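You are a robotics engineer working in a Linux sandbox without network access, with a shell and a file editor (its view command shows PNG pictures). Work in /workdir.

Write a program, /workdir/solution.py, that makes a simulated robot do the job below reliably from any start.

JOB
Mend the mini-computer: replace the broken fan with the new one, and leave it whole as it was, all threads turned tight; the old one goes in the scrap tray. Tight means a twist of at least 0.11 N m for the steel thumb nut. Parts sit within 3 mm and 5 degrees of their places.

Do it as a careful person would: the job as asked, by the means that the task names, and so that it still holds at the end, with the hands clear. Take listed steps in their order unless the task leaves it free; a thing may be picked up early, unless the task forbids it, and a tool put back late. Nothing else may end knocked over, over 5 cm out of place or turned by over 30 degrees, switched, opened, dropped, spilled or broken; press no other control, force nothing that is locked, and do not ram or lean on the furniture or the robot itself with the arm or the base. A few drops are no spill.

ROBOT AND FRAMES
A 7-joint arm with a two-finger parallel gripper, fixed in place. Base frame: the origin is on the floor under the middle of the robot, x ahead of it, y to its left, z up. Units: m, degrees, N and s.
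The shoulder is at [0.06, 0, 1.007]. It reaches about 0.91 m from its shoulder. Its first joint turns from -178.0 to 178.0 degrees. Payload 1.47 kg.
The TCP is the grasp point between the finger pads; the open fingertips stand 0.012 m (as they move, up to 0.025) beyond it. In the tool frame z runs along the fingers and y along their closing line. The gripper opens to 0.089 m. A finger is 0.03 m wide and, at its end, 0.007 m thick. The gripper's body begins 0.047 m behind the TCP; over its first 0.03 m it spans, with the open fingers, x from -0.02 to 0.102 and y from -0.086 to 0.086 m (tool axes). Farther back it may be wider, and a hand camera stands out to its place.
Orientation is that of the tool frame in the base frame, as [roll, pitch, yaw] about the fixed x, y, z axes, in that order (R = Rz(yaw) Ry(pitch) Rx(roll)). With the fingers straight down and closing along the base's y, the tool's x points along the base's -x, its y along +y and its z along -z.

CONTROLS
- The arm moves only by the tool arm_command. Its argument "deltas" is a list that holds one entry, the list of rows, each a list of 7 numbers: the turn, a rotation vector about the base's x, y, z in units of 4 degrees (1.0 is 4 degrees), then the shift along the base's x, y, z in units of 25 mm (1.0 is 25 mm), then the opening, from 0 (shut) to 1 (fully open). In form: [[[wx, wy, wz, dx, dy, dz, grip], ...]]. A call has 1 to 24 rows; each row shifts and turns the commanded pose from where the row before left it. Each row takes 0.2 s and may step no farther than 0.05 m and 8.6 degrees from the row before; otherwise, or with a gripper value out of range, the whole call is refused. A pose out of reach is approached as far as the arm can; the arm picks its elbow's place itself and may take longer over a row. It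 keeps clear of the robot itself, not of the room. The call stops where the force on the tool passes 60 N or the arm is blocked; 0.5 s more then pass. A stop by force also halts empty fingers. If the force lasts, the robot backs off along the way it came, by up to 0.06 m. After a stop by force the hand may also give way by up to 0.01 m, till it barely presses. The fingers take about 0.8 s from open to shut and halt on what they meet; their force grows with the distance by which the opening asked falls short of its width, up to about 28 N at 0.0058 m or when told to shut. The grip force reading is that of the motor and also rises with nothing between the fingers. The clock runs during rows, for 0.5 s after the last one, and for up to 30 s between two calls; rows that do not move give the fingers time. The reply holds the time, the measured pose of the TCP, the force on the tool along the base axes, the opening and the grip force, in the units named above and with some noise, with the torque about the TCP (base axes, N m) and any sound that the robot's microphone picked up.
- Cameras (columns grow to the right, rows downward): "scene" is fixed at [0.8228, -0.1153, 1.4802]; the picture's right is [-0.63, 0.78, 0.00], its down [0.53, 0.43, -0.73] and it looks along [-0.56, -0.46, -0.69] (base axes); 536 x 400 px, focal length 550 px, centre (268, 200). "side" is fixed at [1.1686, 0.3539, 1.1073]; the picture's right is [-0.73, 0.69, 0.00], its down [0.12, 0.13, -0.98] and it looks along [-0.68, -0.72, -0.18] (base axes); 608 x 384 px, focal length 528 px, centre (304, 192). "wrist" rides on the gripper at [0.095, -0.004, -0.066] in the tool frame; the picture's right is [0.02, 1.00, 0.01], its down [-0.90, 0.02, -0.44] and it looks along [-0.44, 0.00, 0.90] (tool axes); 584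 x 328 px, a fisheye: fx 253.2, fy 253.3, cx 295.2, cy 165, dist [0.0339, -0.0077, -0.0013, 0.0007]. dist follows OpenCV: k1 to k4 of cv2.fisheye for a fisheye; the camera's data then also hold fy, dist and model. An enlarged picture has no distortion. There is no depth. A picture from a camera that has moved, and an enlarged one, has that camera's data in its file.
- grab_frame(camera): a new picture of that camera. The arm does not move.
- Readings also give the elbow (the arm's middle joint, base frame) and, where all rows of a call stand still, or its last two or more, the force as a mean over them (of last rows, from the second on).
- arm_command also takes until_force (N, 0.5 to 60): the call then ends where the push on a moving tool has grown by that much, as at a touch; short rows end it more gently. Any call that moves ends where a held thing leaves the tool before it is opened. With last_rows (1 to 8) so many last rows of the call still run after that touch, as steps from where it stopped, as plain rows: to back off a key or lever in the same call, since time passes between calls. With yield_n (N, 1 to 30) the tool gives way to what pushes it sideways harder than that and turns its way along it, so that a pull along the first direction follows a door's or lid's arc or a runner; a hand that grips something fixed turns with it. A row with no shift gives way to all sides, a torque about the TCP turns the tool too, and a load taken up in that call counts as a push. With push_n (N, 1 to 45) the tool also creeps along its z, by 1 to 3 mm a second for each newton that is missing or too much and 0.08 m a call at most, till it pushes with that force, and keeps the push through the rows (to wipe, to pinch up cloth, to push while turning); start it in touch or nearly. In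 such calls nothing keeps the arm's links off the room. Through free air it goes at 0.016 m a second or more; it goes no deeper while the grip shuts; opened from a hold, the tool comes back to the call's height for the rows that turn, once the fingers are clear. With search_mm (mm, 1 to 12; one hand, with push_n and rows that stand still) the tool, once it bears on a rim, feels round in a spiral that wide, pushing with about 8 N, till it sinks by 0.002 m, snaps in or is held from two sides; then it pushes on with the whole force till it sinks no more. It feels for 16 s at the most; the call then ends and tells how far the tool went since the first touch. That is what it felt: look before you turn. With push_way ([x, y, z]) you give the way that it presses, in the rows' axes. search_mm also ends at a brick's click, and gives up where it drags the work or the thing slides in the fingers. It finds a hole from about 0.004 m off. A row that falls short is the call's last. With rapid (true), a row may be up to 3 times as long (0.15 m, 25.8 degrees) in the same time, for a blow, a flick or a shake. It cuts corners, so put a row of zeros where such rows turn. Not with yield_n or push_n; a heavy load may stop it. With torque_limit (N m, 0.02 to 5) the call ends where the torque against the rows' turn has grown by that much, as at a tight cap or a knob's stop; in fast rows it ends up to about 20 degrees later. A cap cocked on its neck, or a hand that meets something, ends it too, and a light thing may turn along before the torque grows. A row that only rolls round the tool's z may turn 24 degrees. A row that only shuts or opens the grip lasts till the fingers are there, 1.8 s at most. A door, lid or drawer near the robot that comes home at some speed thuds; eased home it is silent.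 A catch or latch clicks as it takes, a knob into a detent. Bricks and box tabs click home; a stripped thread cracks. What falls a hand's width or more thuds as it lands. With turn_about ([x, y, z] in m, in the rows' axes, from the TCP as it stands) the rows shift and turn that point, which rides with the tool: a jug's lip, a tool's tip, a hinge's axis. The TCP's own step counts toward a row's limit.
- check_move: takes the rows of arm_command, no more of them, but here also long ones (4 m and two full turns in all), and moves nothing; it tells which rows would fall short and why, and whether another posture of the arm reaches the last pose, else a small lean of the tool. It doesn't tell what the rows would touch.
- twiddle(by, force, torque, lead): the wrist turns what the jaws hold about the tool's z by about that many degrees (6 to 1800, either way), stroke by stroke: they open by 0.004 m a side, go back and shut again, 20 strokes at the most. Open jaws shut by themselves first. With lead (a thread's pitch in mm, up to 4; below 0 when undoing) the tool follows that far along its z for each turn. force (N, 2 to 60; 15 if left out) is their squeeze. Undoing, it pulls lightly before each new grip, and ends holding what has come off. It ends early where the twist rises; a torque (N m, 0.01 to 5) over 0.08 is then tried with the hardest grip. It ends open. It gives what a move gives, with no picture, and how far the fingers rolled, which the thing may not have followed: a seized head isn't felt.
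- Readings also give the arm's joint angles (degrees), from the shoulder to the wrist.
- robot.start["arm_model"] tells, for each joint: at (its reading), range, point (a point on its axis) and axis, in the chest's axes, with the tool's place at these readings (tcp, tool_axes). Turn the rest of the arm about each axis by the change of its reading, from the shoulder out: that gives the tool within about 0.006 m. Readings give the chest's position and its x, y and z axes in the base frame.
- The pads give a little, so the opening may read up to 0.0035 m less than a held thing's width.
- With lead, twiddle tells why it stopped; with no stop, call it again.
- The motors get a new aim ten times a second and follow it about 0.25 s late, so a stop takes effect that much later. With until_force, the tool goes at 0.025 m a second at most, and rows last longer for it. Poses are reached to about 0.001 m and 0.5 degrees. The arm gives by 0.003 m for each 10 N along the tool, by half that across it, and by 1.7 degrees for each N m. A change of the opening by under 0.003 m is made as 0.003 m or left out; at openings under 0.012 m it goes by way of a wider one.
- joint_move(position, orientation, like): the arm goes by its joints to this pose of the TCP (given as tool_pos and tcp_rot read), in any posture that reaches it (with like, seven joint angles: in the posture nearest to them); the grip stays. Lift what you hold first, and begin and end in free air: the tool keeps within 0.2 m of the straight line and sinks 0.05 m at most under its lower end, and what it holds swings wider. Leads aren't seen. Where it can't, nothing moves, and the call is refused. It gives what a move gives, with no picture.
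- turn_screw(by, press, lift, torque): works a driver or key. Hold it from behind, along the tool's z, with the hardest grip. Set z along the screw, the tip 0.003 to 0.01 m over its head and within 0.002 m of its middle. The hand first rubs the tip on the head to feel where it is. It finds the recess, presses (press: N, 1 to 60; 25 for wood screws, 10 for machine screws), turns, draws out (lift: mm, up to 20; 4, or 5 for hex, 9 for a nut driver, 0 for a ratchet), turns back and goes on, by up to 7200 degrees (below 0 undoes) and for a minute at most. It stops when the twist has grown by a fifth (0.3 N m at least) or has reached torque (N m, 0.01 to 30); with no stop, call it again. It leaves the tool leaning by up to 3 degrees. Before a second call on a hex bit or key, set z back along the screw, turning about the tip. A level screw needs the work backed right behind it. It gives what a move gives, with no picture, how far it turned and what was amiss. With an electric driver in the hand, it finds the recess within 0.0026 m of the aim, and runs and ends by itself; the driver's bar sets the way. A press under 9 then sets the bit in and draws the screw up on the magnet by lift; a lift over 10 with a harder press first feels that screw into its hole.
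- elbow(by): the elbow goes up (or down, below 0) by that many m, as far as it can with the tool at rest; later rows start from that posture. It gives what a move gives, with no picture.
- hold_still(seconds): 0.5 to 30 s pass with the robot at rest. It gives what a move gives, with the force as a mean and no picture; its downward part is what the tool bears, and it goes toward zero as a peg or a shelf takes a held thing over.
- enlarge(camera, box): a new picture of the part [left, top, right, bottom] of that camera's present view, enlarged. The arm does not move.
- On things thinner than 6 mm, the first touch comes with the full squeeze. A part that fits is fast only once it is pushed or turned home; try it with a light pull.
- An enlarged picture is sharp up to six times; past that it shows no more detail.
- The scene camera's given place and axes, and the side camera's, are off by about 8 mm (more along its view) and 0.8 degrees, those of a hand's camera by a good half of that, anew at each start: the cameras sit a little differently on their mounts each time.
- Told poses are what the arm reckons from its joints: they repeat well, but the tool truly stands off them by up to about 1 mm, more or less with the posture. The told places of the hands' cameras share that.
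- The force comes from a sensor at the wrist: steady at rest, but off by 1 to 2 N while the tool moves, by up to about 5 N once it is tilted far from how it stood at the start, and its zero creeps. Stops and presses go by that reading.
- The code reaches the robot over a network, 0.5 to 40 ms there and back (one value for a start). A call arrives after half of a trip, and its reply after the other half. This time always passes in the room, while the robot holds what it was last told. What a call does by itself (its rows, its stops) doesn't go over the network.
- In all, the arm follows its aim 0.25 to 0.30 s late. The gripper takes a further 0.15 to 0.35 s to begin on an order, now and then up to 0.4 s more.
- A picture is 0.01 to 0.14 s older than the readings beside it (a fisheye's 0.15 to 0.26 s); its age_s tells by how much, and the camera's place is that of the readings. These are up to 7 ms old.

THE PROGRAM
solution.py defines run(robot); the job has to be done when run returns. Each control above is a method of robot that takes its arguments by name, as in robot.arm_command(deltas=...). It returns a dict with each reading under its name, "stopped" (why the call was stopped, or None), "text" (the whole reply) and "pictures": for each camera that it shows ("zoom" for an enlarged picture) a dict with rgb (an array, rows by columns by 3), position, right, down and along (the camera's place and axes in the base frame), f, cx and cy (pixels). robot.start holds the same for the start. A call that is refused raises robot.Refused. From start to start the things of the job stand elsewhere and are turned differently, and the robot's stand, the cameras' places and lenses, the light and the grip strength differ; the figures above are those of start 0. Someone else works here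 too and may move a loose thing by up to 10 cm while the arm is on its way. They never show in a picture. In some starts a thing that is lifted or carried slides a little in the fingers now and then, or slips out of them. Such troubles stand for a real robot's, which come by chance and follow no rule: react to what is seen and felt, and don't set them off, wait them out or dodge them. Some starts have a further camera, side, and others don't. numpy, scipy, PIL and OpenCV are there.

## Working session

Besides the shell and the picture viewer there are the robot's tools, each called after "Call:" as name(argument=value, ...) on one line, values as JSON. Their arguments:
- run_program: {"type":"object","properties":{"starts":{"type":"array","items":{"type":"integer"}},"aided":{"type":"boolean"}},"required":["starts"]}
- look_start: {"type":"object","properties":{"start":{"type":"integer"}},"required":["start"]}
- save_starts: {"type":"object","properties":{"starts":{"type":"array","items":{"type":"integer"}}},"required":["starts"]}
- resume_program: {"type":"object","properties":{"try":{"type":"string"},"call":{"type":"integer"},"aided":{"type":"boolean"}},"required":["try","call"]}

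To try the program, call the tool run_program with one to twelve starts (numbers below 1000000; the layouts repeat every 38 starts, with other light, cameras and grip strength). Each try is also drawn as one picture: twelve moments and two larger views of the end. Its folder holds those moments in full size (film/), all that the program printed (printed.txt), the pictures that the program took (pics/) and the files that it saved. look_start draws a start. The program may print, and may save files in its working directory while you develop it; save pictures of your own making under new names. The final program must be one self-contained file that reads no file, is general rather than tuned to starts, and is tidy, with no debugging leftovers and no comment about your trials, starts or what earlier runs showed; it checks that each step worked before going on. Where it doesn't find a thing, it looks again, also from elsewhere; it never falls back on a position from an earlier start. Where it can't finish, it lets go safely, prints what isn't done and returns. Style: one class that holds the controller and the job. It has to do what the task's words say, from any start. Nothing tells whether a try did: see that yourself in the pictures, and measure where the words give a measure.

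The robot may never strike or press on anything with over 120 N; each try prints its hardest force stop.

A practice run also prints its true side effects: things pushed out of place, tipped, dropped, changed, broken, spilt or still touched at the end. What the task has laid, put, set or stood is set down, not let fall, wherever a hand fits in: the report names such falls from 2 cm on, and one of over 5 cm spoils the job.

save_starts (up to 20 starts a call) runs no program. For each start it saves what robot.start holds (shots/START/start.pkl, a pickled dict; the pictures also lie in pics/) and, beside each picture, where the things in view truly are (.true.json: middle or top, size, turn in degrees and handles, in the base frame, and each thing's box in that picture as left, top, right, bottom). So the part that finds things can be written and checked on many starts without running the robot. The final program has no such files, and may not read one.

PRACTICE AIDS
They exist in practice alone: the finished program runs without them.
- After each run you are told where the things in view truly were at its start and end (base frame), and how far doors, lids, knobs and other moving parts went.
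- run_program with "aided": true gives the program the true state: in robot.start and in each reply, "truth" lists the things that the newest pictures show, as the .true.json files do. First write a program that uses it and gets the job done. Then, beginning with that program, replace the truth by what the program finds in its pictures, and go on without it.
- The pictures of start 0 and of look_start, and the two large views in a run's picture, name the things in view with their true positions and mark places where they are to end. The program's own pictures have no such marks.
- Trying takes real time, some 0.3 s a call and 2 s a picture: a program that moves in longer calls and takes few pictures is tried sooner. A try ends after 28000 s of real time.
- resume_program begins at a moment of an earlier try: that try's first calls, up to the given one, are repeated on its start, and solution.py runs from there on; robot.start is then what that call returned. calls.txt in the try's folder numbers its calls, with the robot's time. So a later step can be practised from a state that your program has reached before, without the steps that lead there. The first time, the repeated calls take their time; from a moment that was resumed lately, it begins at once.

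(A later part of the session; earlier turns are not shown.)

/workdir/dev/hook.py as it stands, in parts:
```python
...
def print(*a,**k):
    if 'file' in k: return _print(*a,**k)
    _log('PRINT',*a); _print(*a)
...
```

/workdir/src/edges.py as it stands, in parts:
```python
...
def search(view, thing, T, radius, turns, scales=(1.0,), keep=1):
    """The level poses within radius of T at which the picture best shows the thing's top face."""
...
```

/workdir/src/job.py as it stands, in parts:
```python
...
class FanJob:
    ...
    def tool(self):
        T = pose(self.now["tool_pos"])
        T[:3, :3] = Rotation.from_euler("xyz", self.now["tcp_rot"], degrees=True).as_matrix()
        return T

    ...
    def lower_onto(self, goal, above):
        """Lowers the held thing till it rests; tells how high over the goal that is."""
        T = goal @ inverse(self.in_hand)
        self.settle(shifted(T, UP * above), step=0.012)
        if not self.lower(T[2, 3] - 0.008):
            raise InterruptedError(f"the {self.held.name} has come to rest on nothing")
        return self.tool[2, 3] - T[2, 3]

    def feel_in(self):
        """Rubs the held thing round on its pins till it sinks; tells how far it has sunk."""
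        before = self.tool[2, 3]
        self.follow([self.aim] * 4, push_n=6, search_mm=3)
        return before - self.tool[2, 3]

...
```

View /workdir/v/a.png

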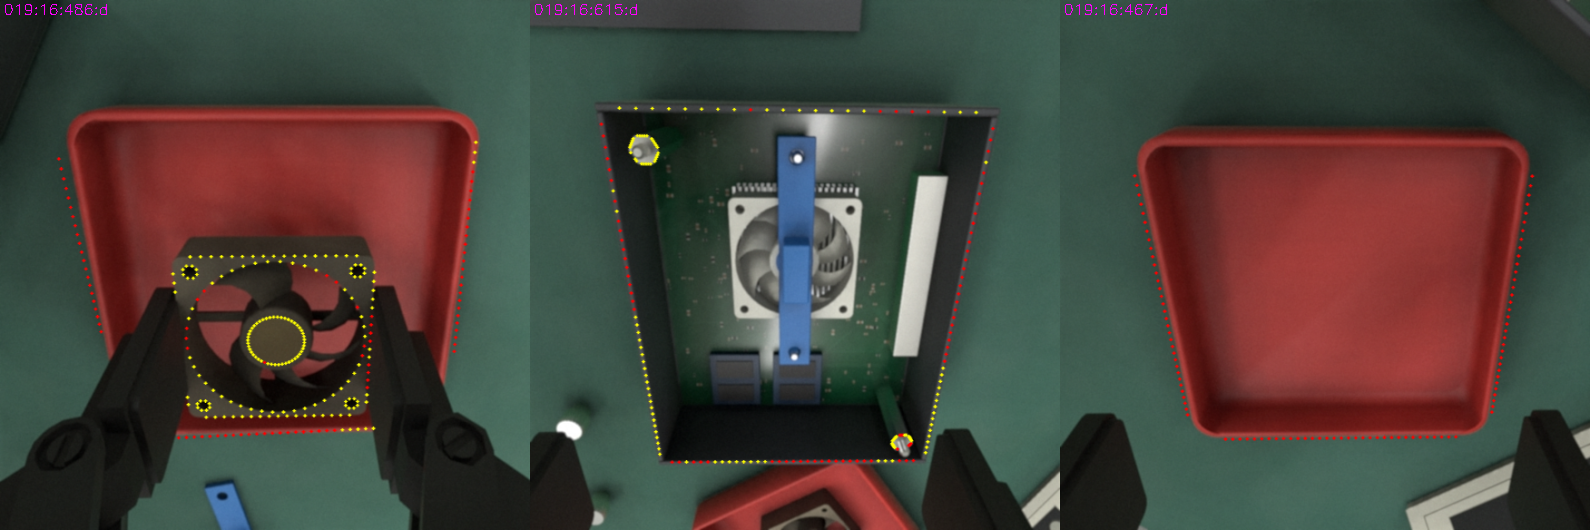

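```bash
cd /workdir; grep -E "close_on clamp|pop" runs/019_start16/log.txt | cut -c1-150; awk '($2>1033 && $2<1039) || ($2>762 && $2<772)' runs/019_start16/calls.txt | tr '\n' ';'; cat > solution.py <<'EOF'
def run(robot):
    def go(rows,**k):
        r=robot.arm_command(deltas=[rows],**k); print(r['tool_pos'][2],r.get('mean force',r['contact_force']),r['torque'],r.get('heard') or '',r['stopped'] or ''); return r
    Z=[0,0,0,0,0,0,0]
    for i in range(9):
        r=go([[0,0,0,0,0,0.08,0],Z,Z,Z])
        if r.get('heard'): return
    go([[0,0,0,0,0,-0.08,0]]*9+[Z,Z])
    print('jerk')
    go([[0,0,0,0,0,0.8,0],Z,Z,Z])
EOF
```

```text
 766.5    = close_on clamp -> None tool (415.2 -617.1 757.4 y8.3 t9.0) F[-0.37 -0.13  0.54] Tq[-0.02, -0.03, 0.02] w10.5 ff28
 766.5    ## 442 arm_command pop None [0.4152, -0.6171, 0.7739] [-0.3, 0.1, 0.2] 0.0105
 968.9    = close_on clamp -> None tool (125.5 -521.5 723.3 y-36.3 t9.1) F[-0.38  0.07  0.39] Tq[0.0, -0.07, 0.03] w10.5 ff28
1035.4    = close_on clamp -> None tool (414.6 -615.9 757.2 y8.6 t8.9) F[-0.16 -0.85  0.24] Tq[-0.06, -0.05, 0.03] w10.5 ff28
437 762.4 s arm_command;438 763.6 s arm_command;439 764.6 s hold_still;440 764.6 s enlarge;441 766.5 s arm_command;442 768.8 s arm_command;443 769.7 s arm_command;637 1033.6 s hold_still;638 1033.6 s enlarge;639 1035.4 s arm_command;640 1038.6 s arm_command;
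```

Call:
resume_program(try="019_start16", call=639)

```text
start 16: the program ran to its end; ended at 1053 s after 11 calls; force stops 0; side effects: mc case was pushed out of place; mc clamp is still touched; picture: runs/020_start16/film.png
truly, at the start (base frame, m): new fan middle [0.388, -0.509, 0.7], turned 107.0 degrees; vented cover middle [0.4, -0.62, 0.755], turned -172.0 degrees; steel thumb nut middle [0.457, -0.56, 0.756], turned -172.0 degrees; steel thumb nut middle [0.343, -0.681, 0.757], turned 4.0 degrees; scrap top [0.22, -0.662, 0.697], turned -139.0 degrees; black plug middle [-0.057, -0.465, 0.699], turned -92.0 degrees; white plug middle [-0.084, -0.539, 0.698], turned -141.0 degrees; scrap tray middle [0.22, -0.662, 0.705], turned -139.0 degrees; mini computer middle [0.4, -0.62, 0.722], turned -172.0 degrees
truly, at the end (base frame, m): new fan middle [0.419, -0.615, 0.74], turned -172.0 degrees; vented cover middle [0.56, -0.54, 0.704], turned 98.0 degrees; blue fan clamp middle [0.419, -0.615, 0.755], turned -171.0 degrees; steel thumb nut middle [0.296, -0.508, 0.702], turned -1.0 degrees; steel thumb nut middle [0.224, -0.517, 0.702], turned -40.0 degrees; scrap top [0.22, -0.662, 0.697], turned -139.0 degrees; mini computer middle [0.4, -0.618, 0.742], turned -172.0 degrees; scrap tray middle [0.22, -0.662, 0.705], turned -139.0 degrees; leaflet middle [0.308, -0.91, 0.816], turned 165.0 degrees
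0.7573 [0.25, -1.91, -3.13] [-0.06, -0.07, 0.04]  
0.7573 [-0.39, -0.85, -8.11] [-0.04, -0.04, 0.06]  
0.7587 [-0.46, 0.01, -11.13] [0.05, -0.18, 0.02]  
0.7608 [-0.44, 0.13, -11.37] [0.02, -0.21, 0.01]  
0.767 [-0.36, 0.11, -11.3] [-0.01, -0.23, 0.01]  
0.7697 [-0.34, 0.14, -11.29] [0.0, -0.21, 0.01]  
0.7715 [-0.34, 0.08, -11.29] [-0.03, -0.19, 0.0]  
0.7728 [-0.35, 0.15, -11.24] [0.0, -0.16, 0.02]  
0.7752 [-0.12, -0.05, -11.28] [0.05, -0.14, 0.03]  
0.7578 [-0.29, 0.01, -10.54] [0.0, -0.16, 0.0]  
jerk
0.7773 [-0.42, 0.05, -10.93] [0.07, -0.19, 0.03]
```

Call:
resume_program(try="019_start16", call=441)

```text
start 16: the program ran to its end; ended at 769 s after 2 calls; force stops 0; side effects: mc clamp is still touched; picture: runs/021_start16/film.png
truly, at the start (base frame, m): new fan middle [0.388, -0.509, 0.7], turned 107.0 degrees; vented cover middle [0.4, -0.62, 0.755], turned -172.0 degrees; steel thumb nut middle [0.457, -0.56, 0.756], turned -172.0 degrees; steel thumb nut middle [0.343, -0.681, 0.757], turned 4.0 degrees; scrap top [0.22, -0.662, 0.697], turned -139.0 degrees; black plug middle [-0.057, -0.465, 0.699], turned -92.0 degrees; white plug middle [-0.084, -0.539, 0.698], turned -141.0 degrees; scrap tray middle [0.22, -0.662, 0.705], turned -139.0 degrees; mini computer middle [0.4, -0.62, 0.722], turned -172.0 degrees
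truly, at the end (base frame, m): new fan middle [0.388, -0.509, 0.7], turned 107.0 degrees; vented cover middle [0.56, -0.54, 0.704], turned 98.0 degrees; blue fan clamp middle [0.419, -0.617, 0.738], turned -172.0 degrees; steel thumb nut middle [0.296, -0.508, 0.702], turned -1.0 degrees; steel thumb nut middle [0.224, -0.517, 0.702], turned -40.0 degrees; broken fan middle [0.419, -0.617, 0.72], turned -172.0 degrees; scrap top [0.22, -0.662, 0.697], turned -139.0 degrees; mini computer middle [0.4, -0.62, 0.722], turned -172.0 degrees; scrap tray middle [0.22, -0.662, 0.705], turned -139.0 degrees; leaflet middle [0.308, -0.91, 0.816], turned 165.0 degrees
0.7576 [0.32, -1.48, -3.39] [-0.06, -0.06, 0.01]  
0.7608 [-0.62, 0.08, 0.12] [-0.02, -0.05, 0.02] pop
```

```bash
cd /workdir && cat > solution.py <<'EOF'
import numpy as np
def run(robot):
    def go(tag,rows,**k):
        r=robot.arm_command(deltas=[rows],**k); print(tag,r['tool_pos'][2],r.get('mean force',r['contact_force']),r['torque'],r.get('heard') or '',r['stopped'] or ''); return 'pop' in str(r.get('heard'))
    Z=[0,0,0,0,0,0,0]; up=lambda mm:[0,0,0,0,0,mm/25,0]
    go('pull',[up(2),up(1.5),Z,Z,Z])
    c,s=np.cos(np.radians(8.6)),np.sin(np.radians(8.6))
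    for name,ax in (('y',(-s,c,0)),('x',(c,s,0))):
        for k in (1,-2,1):
            if go(name+str(k),[[*(np.array(ax)*k*0.25).tolist(),0,0,0,0]]*3+[Z,Z,Z]): return
    go('down',[up(-3.5),Z,Z,Z])
    if go('jerk',[up(45),Z,Z,Z,Z],rapid=True): return
EOF
```

```text
(no output)
```

Call:
resume_program(try="019_start16", call=639)

```text
start 16: the program ran to its end; ended at 1050 s after 9 calls; force stops 0; side effects: mc case was pushed out of place; mc clamp is still touched; picture: runs/022_start16/film.png
truly, at the start (base frame, m): new fan middle [0.388, -0.509, 0.7], turned 107.0 degrees; vented cover middle [0.4, -0.62, 0.755], turned -172.0 degrees; steel thumb nut middle [0.457, -0.56, 0.756], turned -172.0 degrees; steel thumb nut middle [0.343, -0.681, 0.757], turned 4.0 degrees; scrap top [0.22, -0.662, 0.697], turned -139.0 degrees; black plug middle [-0.057, -0.465, 0.699], turned -92.0 degrees; white plug middle [-0.084, -0.539, 0.698], turned -141.0 degrees; scrap tray middle [0.22, -0.662, 0.705], turned -139.0 degrees; mini computer middle [0.4, -0.62, 0.722], turned -172.0 degrees
truly, at the end (base frame, m): new fan middle [0.419, -0.615, 0.765], turned -171.0 degrees; vented cover middle [0.56, -0.54, 0.704], turned 98.0 degrees; blue fan clamp middle [0.419, -0.615, 0.779], turned -171.0 degrees; steel thumb nut middle [0.296, -0.508, 0.702], turned -1.0 degrees; steel thumb nut middle [0.224, -0.517, 0.702], turned -40.0 degrees; broken fan middle [0.22, -0.661, 0.704], turned 132.0 degrees; scrap top [0.22, -0.662, 0.697], turned -139.0 degrees; mini computer middle [0.4, -0.618, 0.767], turned -171.0 degrees; scrap tray middle [0.22, -0.662, 0.705], turned -139.0 degrees; leaflet middle [0.308, -0.91, 0.816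], turned 165.0 degrees
pull 0.7573 [0.43, -2.12, -5.2] [-0.11, -0.09, 0.06]  
y1 0.7589 [1.47, 0.84, -6.29] [0.0, -0.68, 0.11]  
y-2 0.7599 [-2.98, -0.56, -5.35] [-0.04, 0.5, 0.08]  
y1 0.7577 [0.37, 0.56, -8.68] [-0.05, -0.07, 0.02]  
x1 0.7595 [-0.12, -0.8, -6.51] [-0.37, -0.05, 0.08]  
x-2 0.758 [0.54, 0.94, -6.74] [0.31, 0.01, -0.11]  
x1 0.7582 [-0.58, -0.34, -9.22] [-0.18, -0.03, 0.03]  
down 0.7573 [-1.56, 1.41, -3.88] [-0.29, -0.03, -0.09]  
jerk 0.8017 [-0.34, 0.44, -10.84] [-0.03, -0.16, 0.0]
```

```bash
cd /workdir; cat > dev/threads.py <<'EOF'
import sys,glob,re
for f in sorted(sum((glob.glob('/workdir/runs/%s_start*/log.txt'%r) for r in sys.argv[1:]),[])):
    out=[];best=(0,'');on=False;n=0
    for l in open(f):
        if 'start_nut' in l: on=True
        if not on: continue
        m=re.search(r'fit nut (\[\d+\]) q(\S+).*TRUE d\[(.*?)\]',l)
        if m and (m[1]!=best[1] or float(m[2])>best[0]): best=(float(m[2]),m[1],','.join(m[3].split()))
        m=re.search(r'= lower_onto.*-> (\S+) tool.* t(\S+)\)',l)
        if m: out.append('[%s] gap%.1f t%s'%(best[2] if len(best)>2 else '',float(m[1])*1000,m[2])); n=0
        m=re.search(r'= feel_in.*-> (\S+) tool',l)
        if m: out.append('felt%.1f'%(float(m[1])*1000))
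        m=re.search(r'holds_fast.*-> (\w)',l)
        if m: out.append(m[1])
        m=re.search(r'wind nut (-\d+) .*-> (\w)',l)
        if m:
            n-=int(m[1])
            if m[2]=='T': out.append('seat@%d;'%n)
    if out: print(f.split('/')[-2][9:],*out)
EOF
python dev/threads.py 018 019 | cut -c1-520
```

```text
7 [-0.3,-1.2,-0.2] gap5.9 t0.3 T seat@2160; [-0.9,-0.8,-0.9] gap5.6 t0.1 T seat@2160;
10 [-0.8,-0.9,-0.1] gap3.4 t0.4 T seat@1728; [-1.3,-0.6,-0.4] gap3.6 t0.2 T seat@1728;
11 [-0.9,-0.7,-0.8] gap5.3 t0.4 T seat@2160; [-0.5,-1.4,-0.8] gap5.1 t0.3 T seat@2160;
12 [-1.5,-1.8,-0.2] gap6.1 t0.6 T seat@2376; [-2.3,-2.1,-0.5] gap6.3 t0.3 T seat@2376;
14 [-0.1,-0.4,-0.3] gap3.6 t0.2 T seat@1728; [-0.9,-0.7,-0.6] gap3.9 t0.0 T seat@1728;
17 [-0.9,0.9,-1.1] gap3.2 t2.9 T seat@1728; [-0.5,-0.4,-1.3] gap4.4 t0.1 T seat@1944;
2 [-0.5,-1.3,-0.2] gap4.4 t0.3 T seat@1944; [-0.4,-1.1,-0.6] gap4.3 t0.2 T seat@1944;
37 [0.,-0.1,-0.1] gap4.2 t0.0 T seat@2376; [3.9,0.,3.3] gap1.7 t28.2 F [1.9,-0.2,1.7] gap1.9 t28.3 F [1.7,0.1,1.6] gap1.9 t28.2 F [1.7,0.3,1.5] gap1.8 t28.3 F [1.7,-0.,1.3] gap1.6 t28.4 F [3.8,-0.8,2.3] gap2.4 t38.0 F [2.3,0.3,1.2] gap2.5 t38.1 F [1.3,-0.3,0.3] gap2.4 t38.1 F [1.3,0.2,1.1] gap2.8 t38.2 T seat@2400;
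5 [-0.5,-1.,-0.8] gap4.1 t0.3 T seat@2160; seat@2472; seat@2784; seat@3096; seat@3408; [-3.8,-1.8,-2.9] gap6.3 t0.4 F [-3.3,-2.1,-2.6] gap6.5 t0.3 F [-3.2,-1.7,-2.4] gap7.6 t0.5 F
```

```bash
cd /workdir && cat > dev/twists.py <<'EOF'
import sys,glob,re
for f in sorted(sum((glob.glob('/workdir/runs/%s_start*/log.txt'%r) for r in sys.argv[1:]),[])):
    out=[];prev=False
    for l in open(f):
        m=re.search(r'wind nut -6 .*Tq\[.*, (\S+)\] w\S+ ff(\d+)',l)
        if m:
            if not prev: out.append('| ff'+m[2])
            out.append('%d'%round(float(m[1])*100))
        prev=bool(m)
    if out: print(f.split('/')[-2][9:],*out)
EOF
python dev/twists.py 018 019; grep -n "torque grew" runs/019_start5/log.txt | cut -c1-40
```

```text
7 | ff28 14 21 32 33 | ff27 18 18 25 20 37 32
10 | ff28 11 -2 19 25 14 12 8 7 21 24 14 12 2 17 14 13 | ff28 7 9 11 13 17 16 21 14 7 10 17 18 11 7 10 16
11 | ff28 8 7 4 11 15 10 17 14 11 5 13 17 19 14 2 7 | ff28 8 10 12 20 20 16 7 7 16 13 13 6 6 15 19 11
12 | ff28 12 6 10 18 18 16 13 14 11 12 16 15 15 15 8 19 | ff28 11 13 19 23 15 19 15 7 5 18 15 18 12 13 27 19
14 | ff28 4 16 9 13 15 14 16 19 21 15 16 7 20 26 15 18 | ff28 14 17 19 21 18 17 12 5 15 12 19 16 12 9 17 21
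17 | ff28 17 20 11 12 7 14 27 17 11 13 11 17 26 17 13 5 | ff28 8 10 11 16 21 21 19 16 10 14 27 18 16 11 12 26
2 | ff28 9 17 20 20 25 16 13 13 25 25 17 19 12 23 26 24 | ff28 17 20 19 9 14 15 23 15 17 12 14 21 18 14 17 12
37 | ff27 17 21 22 21 27 22 21 14 21 28 24 24 | ff28 9 17 25 13 24 29 27 19 21 21 23 25 17 23 17 19
5 | ff28 9 15 14 10 9 7 8 13 13 11 7 8 17 9 13 9 | ff28 6 5 15 14 14 8 6 9 17 12 10 -3 8 16 14 10 | ff28 9 2 11 15 15 9 5 9 12 10 12 9 8 9 13 12 | ff28 10 9 7 17 14 12 7 5 14 13 13 8 5 11 17 11 | ff28 15 9 6 13 17 14 9 5 11 16 10 8 5 11 17 13
442: 915.6    ## 611 arm_command None st
466: 948.5    ## 636 arm_command None st
490: 981.3    ## 662 arm_command None st
514:1011.8    ## 687 arm_command None st
538:1043.0    ## 713 arm_command None st
```

```bash
cd /workdir && sed -n 443,447p runs/019_start5/log.txt | cut -c1-130; awk '($2>915 && $2<924)' runs/019_start5/calls.txt | tr '\n' ';'; cat > solution.py <<'EOF'
import numpy as np
def run(robot):
    def yaw():
        r=robot.grab_frame(camera='wrist'); t=[t for t in r['truth'] if 'nut' in t['name'] and t['centre'][2]>0.75][0]; return t
    robot.arm_command(deltas=[[[0,0,0,0,0,0,0]]*3])
    print(yaw())
    o=[]
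    for i in range(36):
        r=robot.arm_command(deltas=[[[0,0,-0.5,0,0,0,0]]]); T=[r['torque'][2]]+[robot.hold_still(seconds=0.5)['torque'][2] for _ in range(3)]
        o.append('/'.join('%d'%round(t*100) for t in T)+' w%d'%round(r['grip_width']*1e4-140)+(' Y%s'%yaw()['yaw'] if i%4==3 else ''))
    print('; '.join(o))
    r=robot.twiddle(by=60,force=60,torque=0.2,lead=0.75); print([l for l in r['text'].split('\n') if ':' not in l[:16]],yaw()['yaw'])
EOF
```

```text
 917.6   = wind nut -216 0.0000 -> True tool (326.4 -492.7 790.3 y-49.5 t0.1) F[-0.7  0.8  0.7] Tq[-0.11, 0.08, -0.1] w14.4 ff28
 920.9   = wind nut 95.9088 -> False tool (327.4 -493.5 789.4 y46.5 t0.3) F[0.2 0.2 0.2] Tq[-0.04, 0.04, 0.0] w23.2 ff0
 922.0   = settle (327.2 -492.5 789.4 y46.5 t0.0) -> None err [ 0.27 -0.05 -0.3  -0.    0.14  0.  ] F[0.26 0.28 0.36]
 923.9   = close_on nut -> None tool (326.7 -492.2 789.2 y46.4 t0.3) F[-0.82  1.59  0.83] Tq[-0.04, 0.08, -0.02] w14.7 ff28
 925.2   = wind nut -6 -> False tool (326.6 -492.5 789.2 y40.8 t0.3) F[-3.   2.8  1.5] Tq[-0.05, 0.07, 0.09] w14.4 ff28
610 915.6 s arm_command;611 917.6 s arm_command;612 919.1 s arm_command;613 920.9 s arm_command;614 922.0 s arm_command;615 923.9 s arm_command;
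```

Call:
resume_program(try="019_start5", call=615, aided=true)

```text
start 5: the program ran to its end; ended at 1078 s after 157 calls; force stops 0; side effects: the hand isn't clear of mc nut0; picture: runs/023_start5/film.png
truly, at the start (base frame, m): new fan middle [0.17, -0.387, 0.705], turned 138.0 degrees; vented cover middle [0.254, -0.532, 0.765], turned 169.0 degrees; steel thumb nut middle [0.327, -0.493, 0.766], turned 169.0 degrees; steel thumb nut middle [0.18, -0.57, 0.766], turned 169.0 degrees; scrap top [0.013, -0.479, 0.701], turned -86.0 degrees; mini computer middle [0.254, -0.532, 0.729], turned 169.0 degrees; scrap tray middle [0.013, -0.479, 0.709], turned -86.0 degrees; leaflet middle [0.246, -0.764, 0.821], turned 173.0 degrees
truly, at the end (base frame, m): new fan middle [0.273, -0.535, 0.727], turned 169.0 degrees; vented cover middle [0.253, -0.531, 0.765], turned 169.0 degrees; steel thumb nut middle [0.327, -0.492, 0.766], turned -15.0 degrees; steel thumb nut middle [0.101, -0.595, 0.707], turned 128.0 degrees; broken fan middle [0.012, -0.489, 0.709], turned 94.0 degrees; scrap top [0.013, -0.479, 0.701], turned -86.0 degrees; mini computer middle [0.254, -0.531, 0.729], turned 169.0 degrees; leaflet middle [0.246, -0.764, 0.821], turned 173.0 degrees; scrap tray middle [0.013, -0.479, 0.709], turned -86.0 degrees
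{'name': 'steel thumb nut', 'centre': [0.326, -0.492, 0.766], 'size': [0.015, 0.015, 0.019], 'yaw': -5.0, 'tilt': 0, 'foot_top_z': [0.756, 0.775]}
1/0/1/-1 w4; 5/0/-1/-5 w4; 7/2/-1/0 w4; 10/6/2/7 w4 Y-6.0; 6/4/7/7 w4; 8/7/5/4 w4; 14/6/7/1 w4; 17/11/4/4 w4 Y-9.0; 18/6/6/4 w4; 15/2/6/9 w7; 17/2/10/4 w7; 12/1/5/6 w7 Y-12.0; 11/9/10/3 w7; 12/1/5/6 w7; 8/6/-2/4 w7; 9/-1/-1/-5 w7 Y-13.0; 7/5/5/4 w7; 8/1/4/2 w7; 5/-4/1/1 w7; 4/-4/0/-6 w4 Y-12.0; 9/2/1/1 w4; 11/0/0/-2 w4; 11/0/2/-2 w4; 15/8/0/4 w4 Y-13.0; 11/10/3/5 w4; 15/7/5/1 w7; 16/5/4/6 w7; 11/8/9/9 w7 Y-14.0; 15/10/9/7 w7; 10/5/8/0 w7; 10/4/-3/-2 w7; 11/8/3/0 w7 Y-15.0; 9/9/3/-6 w7; 8/-4/0/1 w7; 5/4/3/-3 w7; 7/0/1/1 w4 Y-15.0
[] -15.0
```

```bash
cd /workdir; grep -m1 "close_on nut" runs/019_start5/log.txt | cut -c1-100; t=$(grep -m1 "close_on nut" runs/019_start5/log.txt | awk '{print $1}'); grep " $t s" runs/019_start5/calls.txt; cat > solution.py <<'EOF'
import numpy as np
def run(robot):
    def yaw():
        r=robot.grab_frame(camera='wrist'); t=[t for t in r['truth'] if 'nut' in t['name'] and t['centre'][0]>0.3][0]; return t['yaw']%360
    def turn(deg,n,**k): return robot.arm_command(deltas=[[[0,0,deg/4,0,0,deg*0.75/360/25*(abs(deg)>3.5),0]]*n],**k)
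    def series(tag,deg,n,m):
        print(tag,*['%d:%d'%(round(turn(deg,n)['torque'][2]*100),yaw()) for _ in range(m)])
    print(yaw())
    series('undo',4,2,10)
    series('tighten',-4,2,24)
    for lim in (0.15,0.2,0.25,0.3,0.4):
        r=turn(-3,11,torque_limit=lim); print(lim,bool(r['stopped']),r['torque'][2],yaw(),end='; '); robot.hold_still(seconds=1)
    series('undo',4,2,10)
EOF
```

```text
 116.5   = close_on nut -> None tool (325.9 -493.5 787.4 y-169.8 t0.2) F[-0.01 -0.12 -0.2 ] Tq[0.05,
81 116.5 s arm_command
```

Call:
resume_program(try="019_start5", call=81, aided=true)

```text
start 5: the program ran to its end; ended at 170 s after 104 calls; force stops 0; side effects: mc nut0 is still touched; mc nut0 was turned back after it was tightened; picture: runs/024_start5/film.png
truly, at the start (base frame, m): new fan middle [0.17, -0.387, 0.705], turned 138.0 degrees; vented cover middle [0.254, -0.532, 0.765], turned 169.0 degrees; steel thumb nut middle [0.327, -0.493, 0.766], turned 169.0 degrees; steel thumb nut middle [0.18, -0.57, 0.766], turned 169.0 degrees; scrap top [0.013, -0.479, 0.701], turned -86.0 degrees; mini computer middle [0.254, -0.532, 0.729], turned 169.0 degrees; scrap tray middle [0.013, -0.479, 0.709], turned -86.0 degrees; leaflet middle [0.246, -0.764, 0.821], turned 173.0 degrees
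truly, at the end (base frame, m): new fan middle [0.17, -0.387, 0.705], turned 138.0 degrees; vented cover middle [0.252, -0.532, 0.765], turned 169.0 degrees; steel thumb nut middle [0.325, -0.494, 0.766], turned -128.0 degrees; steel thumb nut middle [0.179, -0.571, 0.766], turned 169.0 degrees; scrap top [0.013, -0.479, 0.701], turned -86.0 degrees; mini computer middle [0.252, -0.532, 0.729], turned 169.0 degrees; leaflet middle [0.246, -0.764, 0.821], turned 173.0 degrees; scrap tray middle [0.013, -0.479, 0.709], turned -86.0 degrees
169.0
undo -1:177 1:185 1:193 -1:202 -1:210 -2:218 0:226 0:234 -1:242 0:251
tighten 0:243 0:235 1:227 -1:219 1:211 -1:204 -1:195 -1:187 1:179 6:172 9:166 11:160 12:156 15:153 2:153 7:153 11:153 18:152 9:152 8:152 16:151 7:151 2:151 -6:151
0.15 False -0.02 151.0; 0.2 False 0.0 151.0; 0.25 False -0.02 151.0; 0.3 False -0.02 151.0; 0.4 False -0.02 152.0; undo -8:159 -7:167 -3:175 0:183 -1:191 0:199 1:207 0:216 0:224 0:232
```

```bash
cd /workdir && ls src dev && wc -l src/*.py
```

```text
dev:
base.py
build.sh
data.py
ed.py
hook.py
job_v1.py
lg.sh
log.sh
maps.py
mock.py
mont.py
park.py
pv.py
slides.py
t1.py
threads.py
twists.py

src:
edges.py
geom.py
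job.py
scene0.py
things.py
  245 src/edges.py
  124 src/geom.py
  815 src/job.py
   42 src/scene0.py
  119 src/things.py
 1345 total
```

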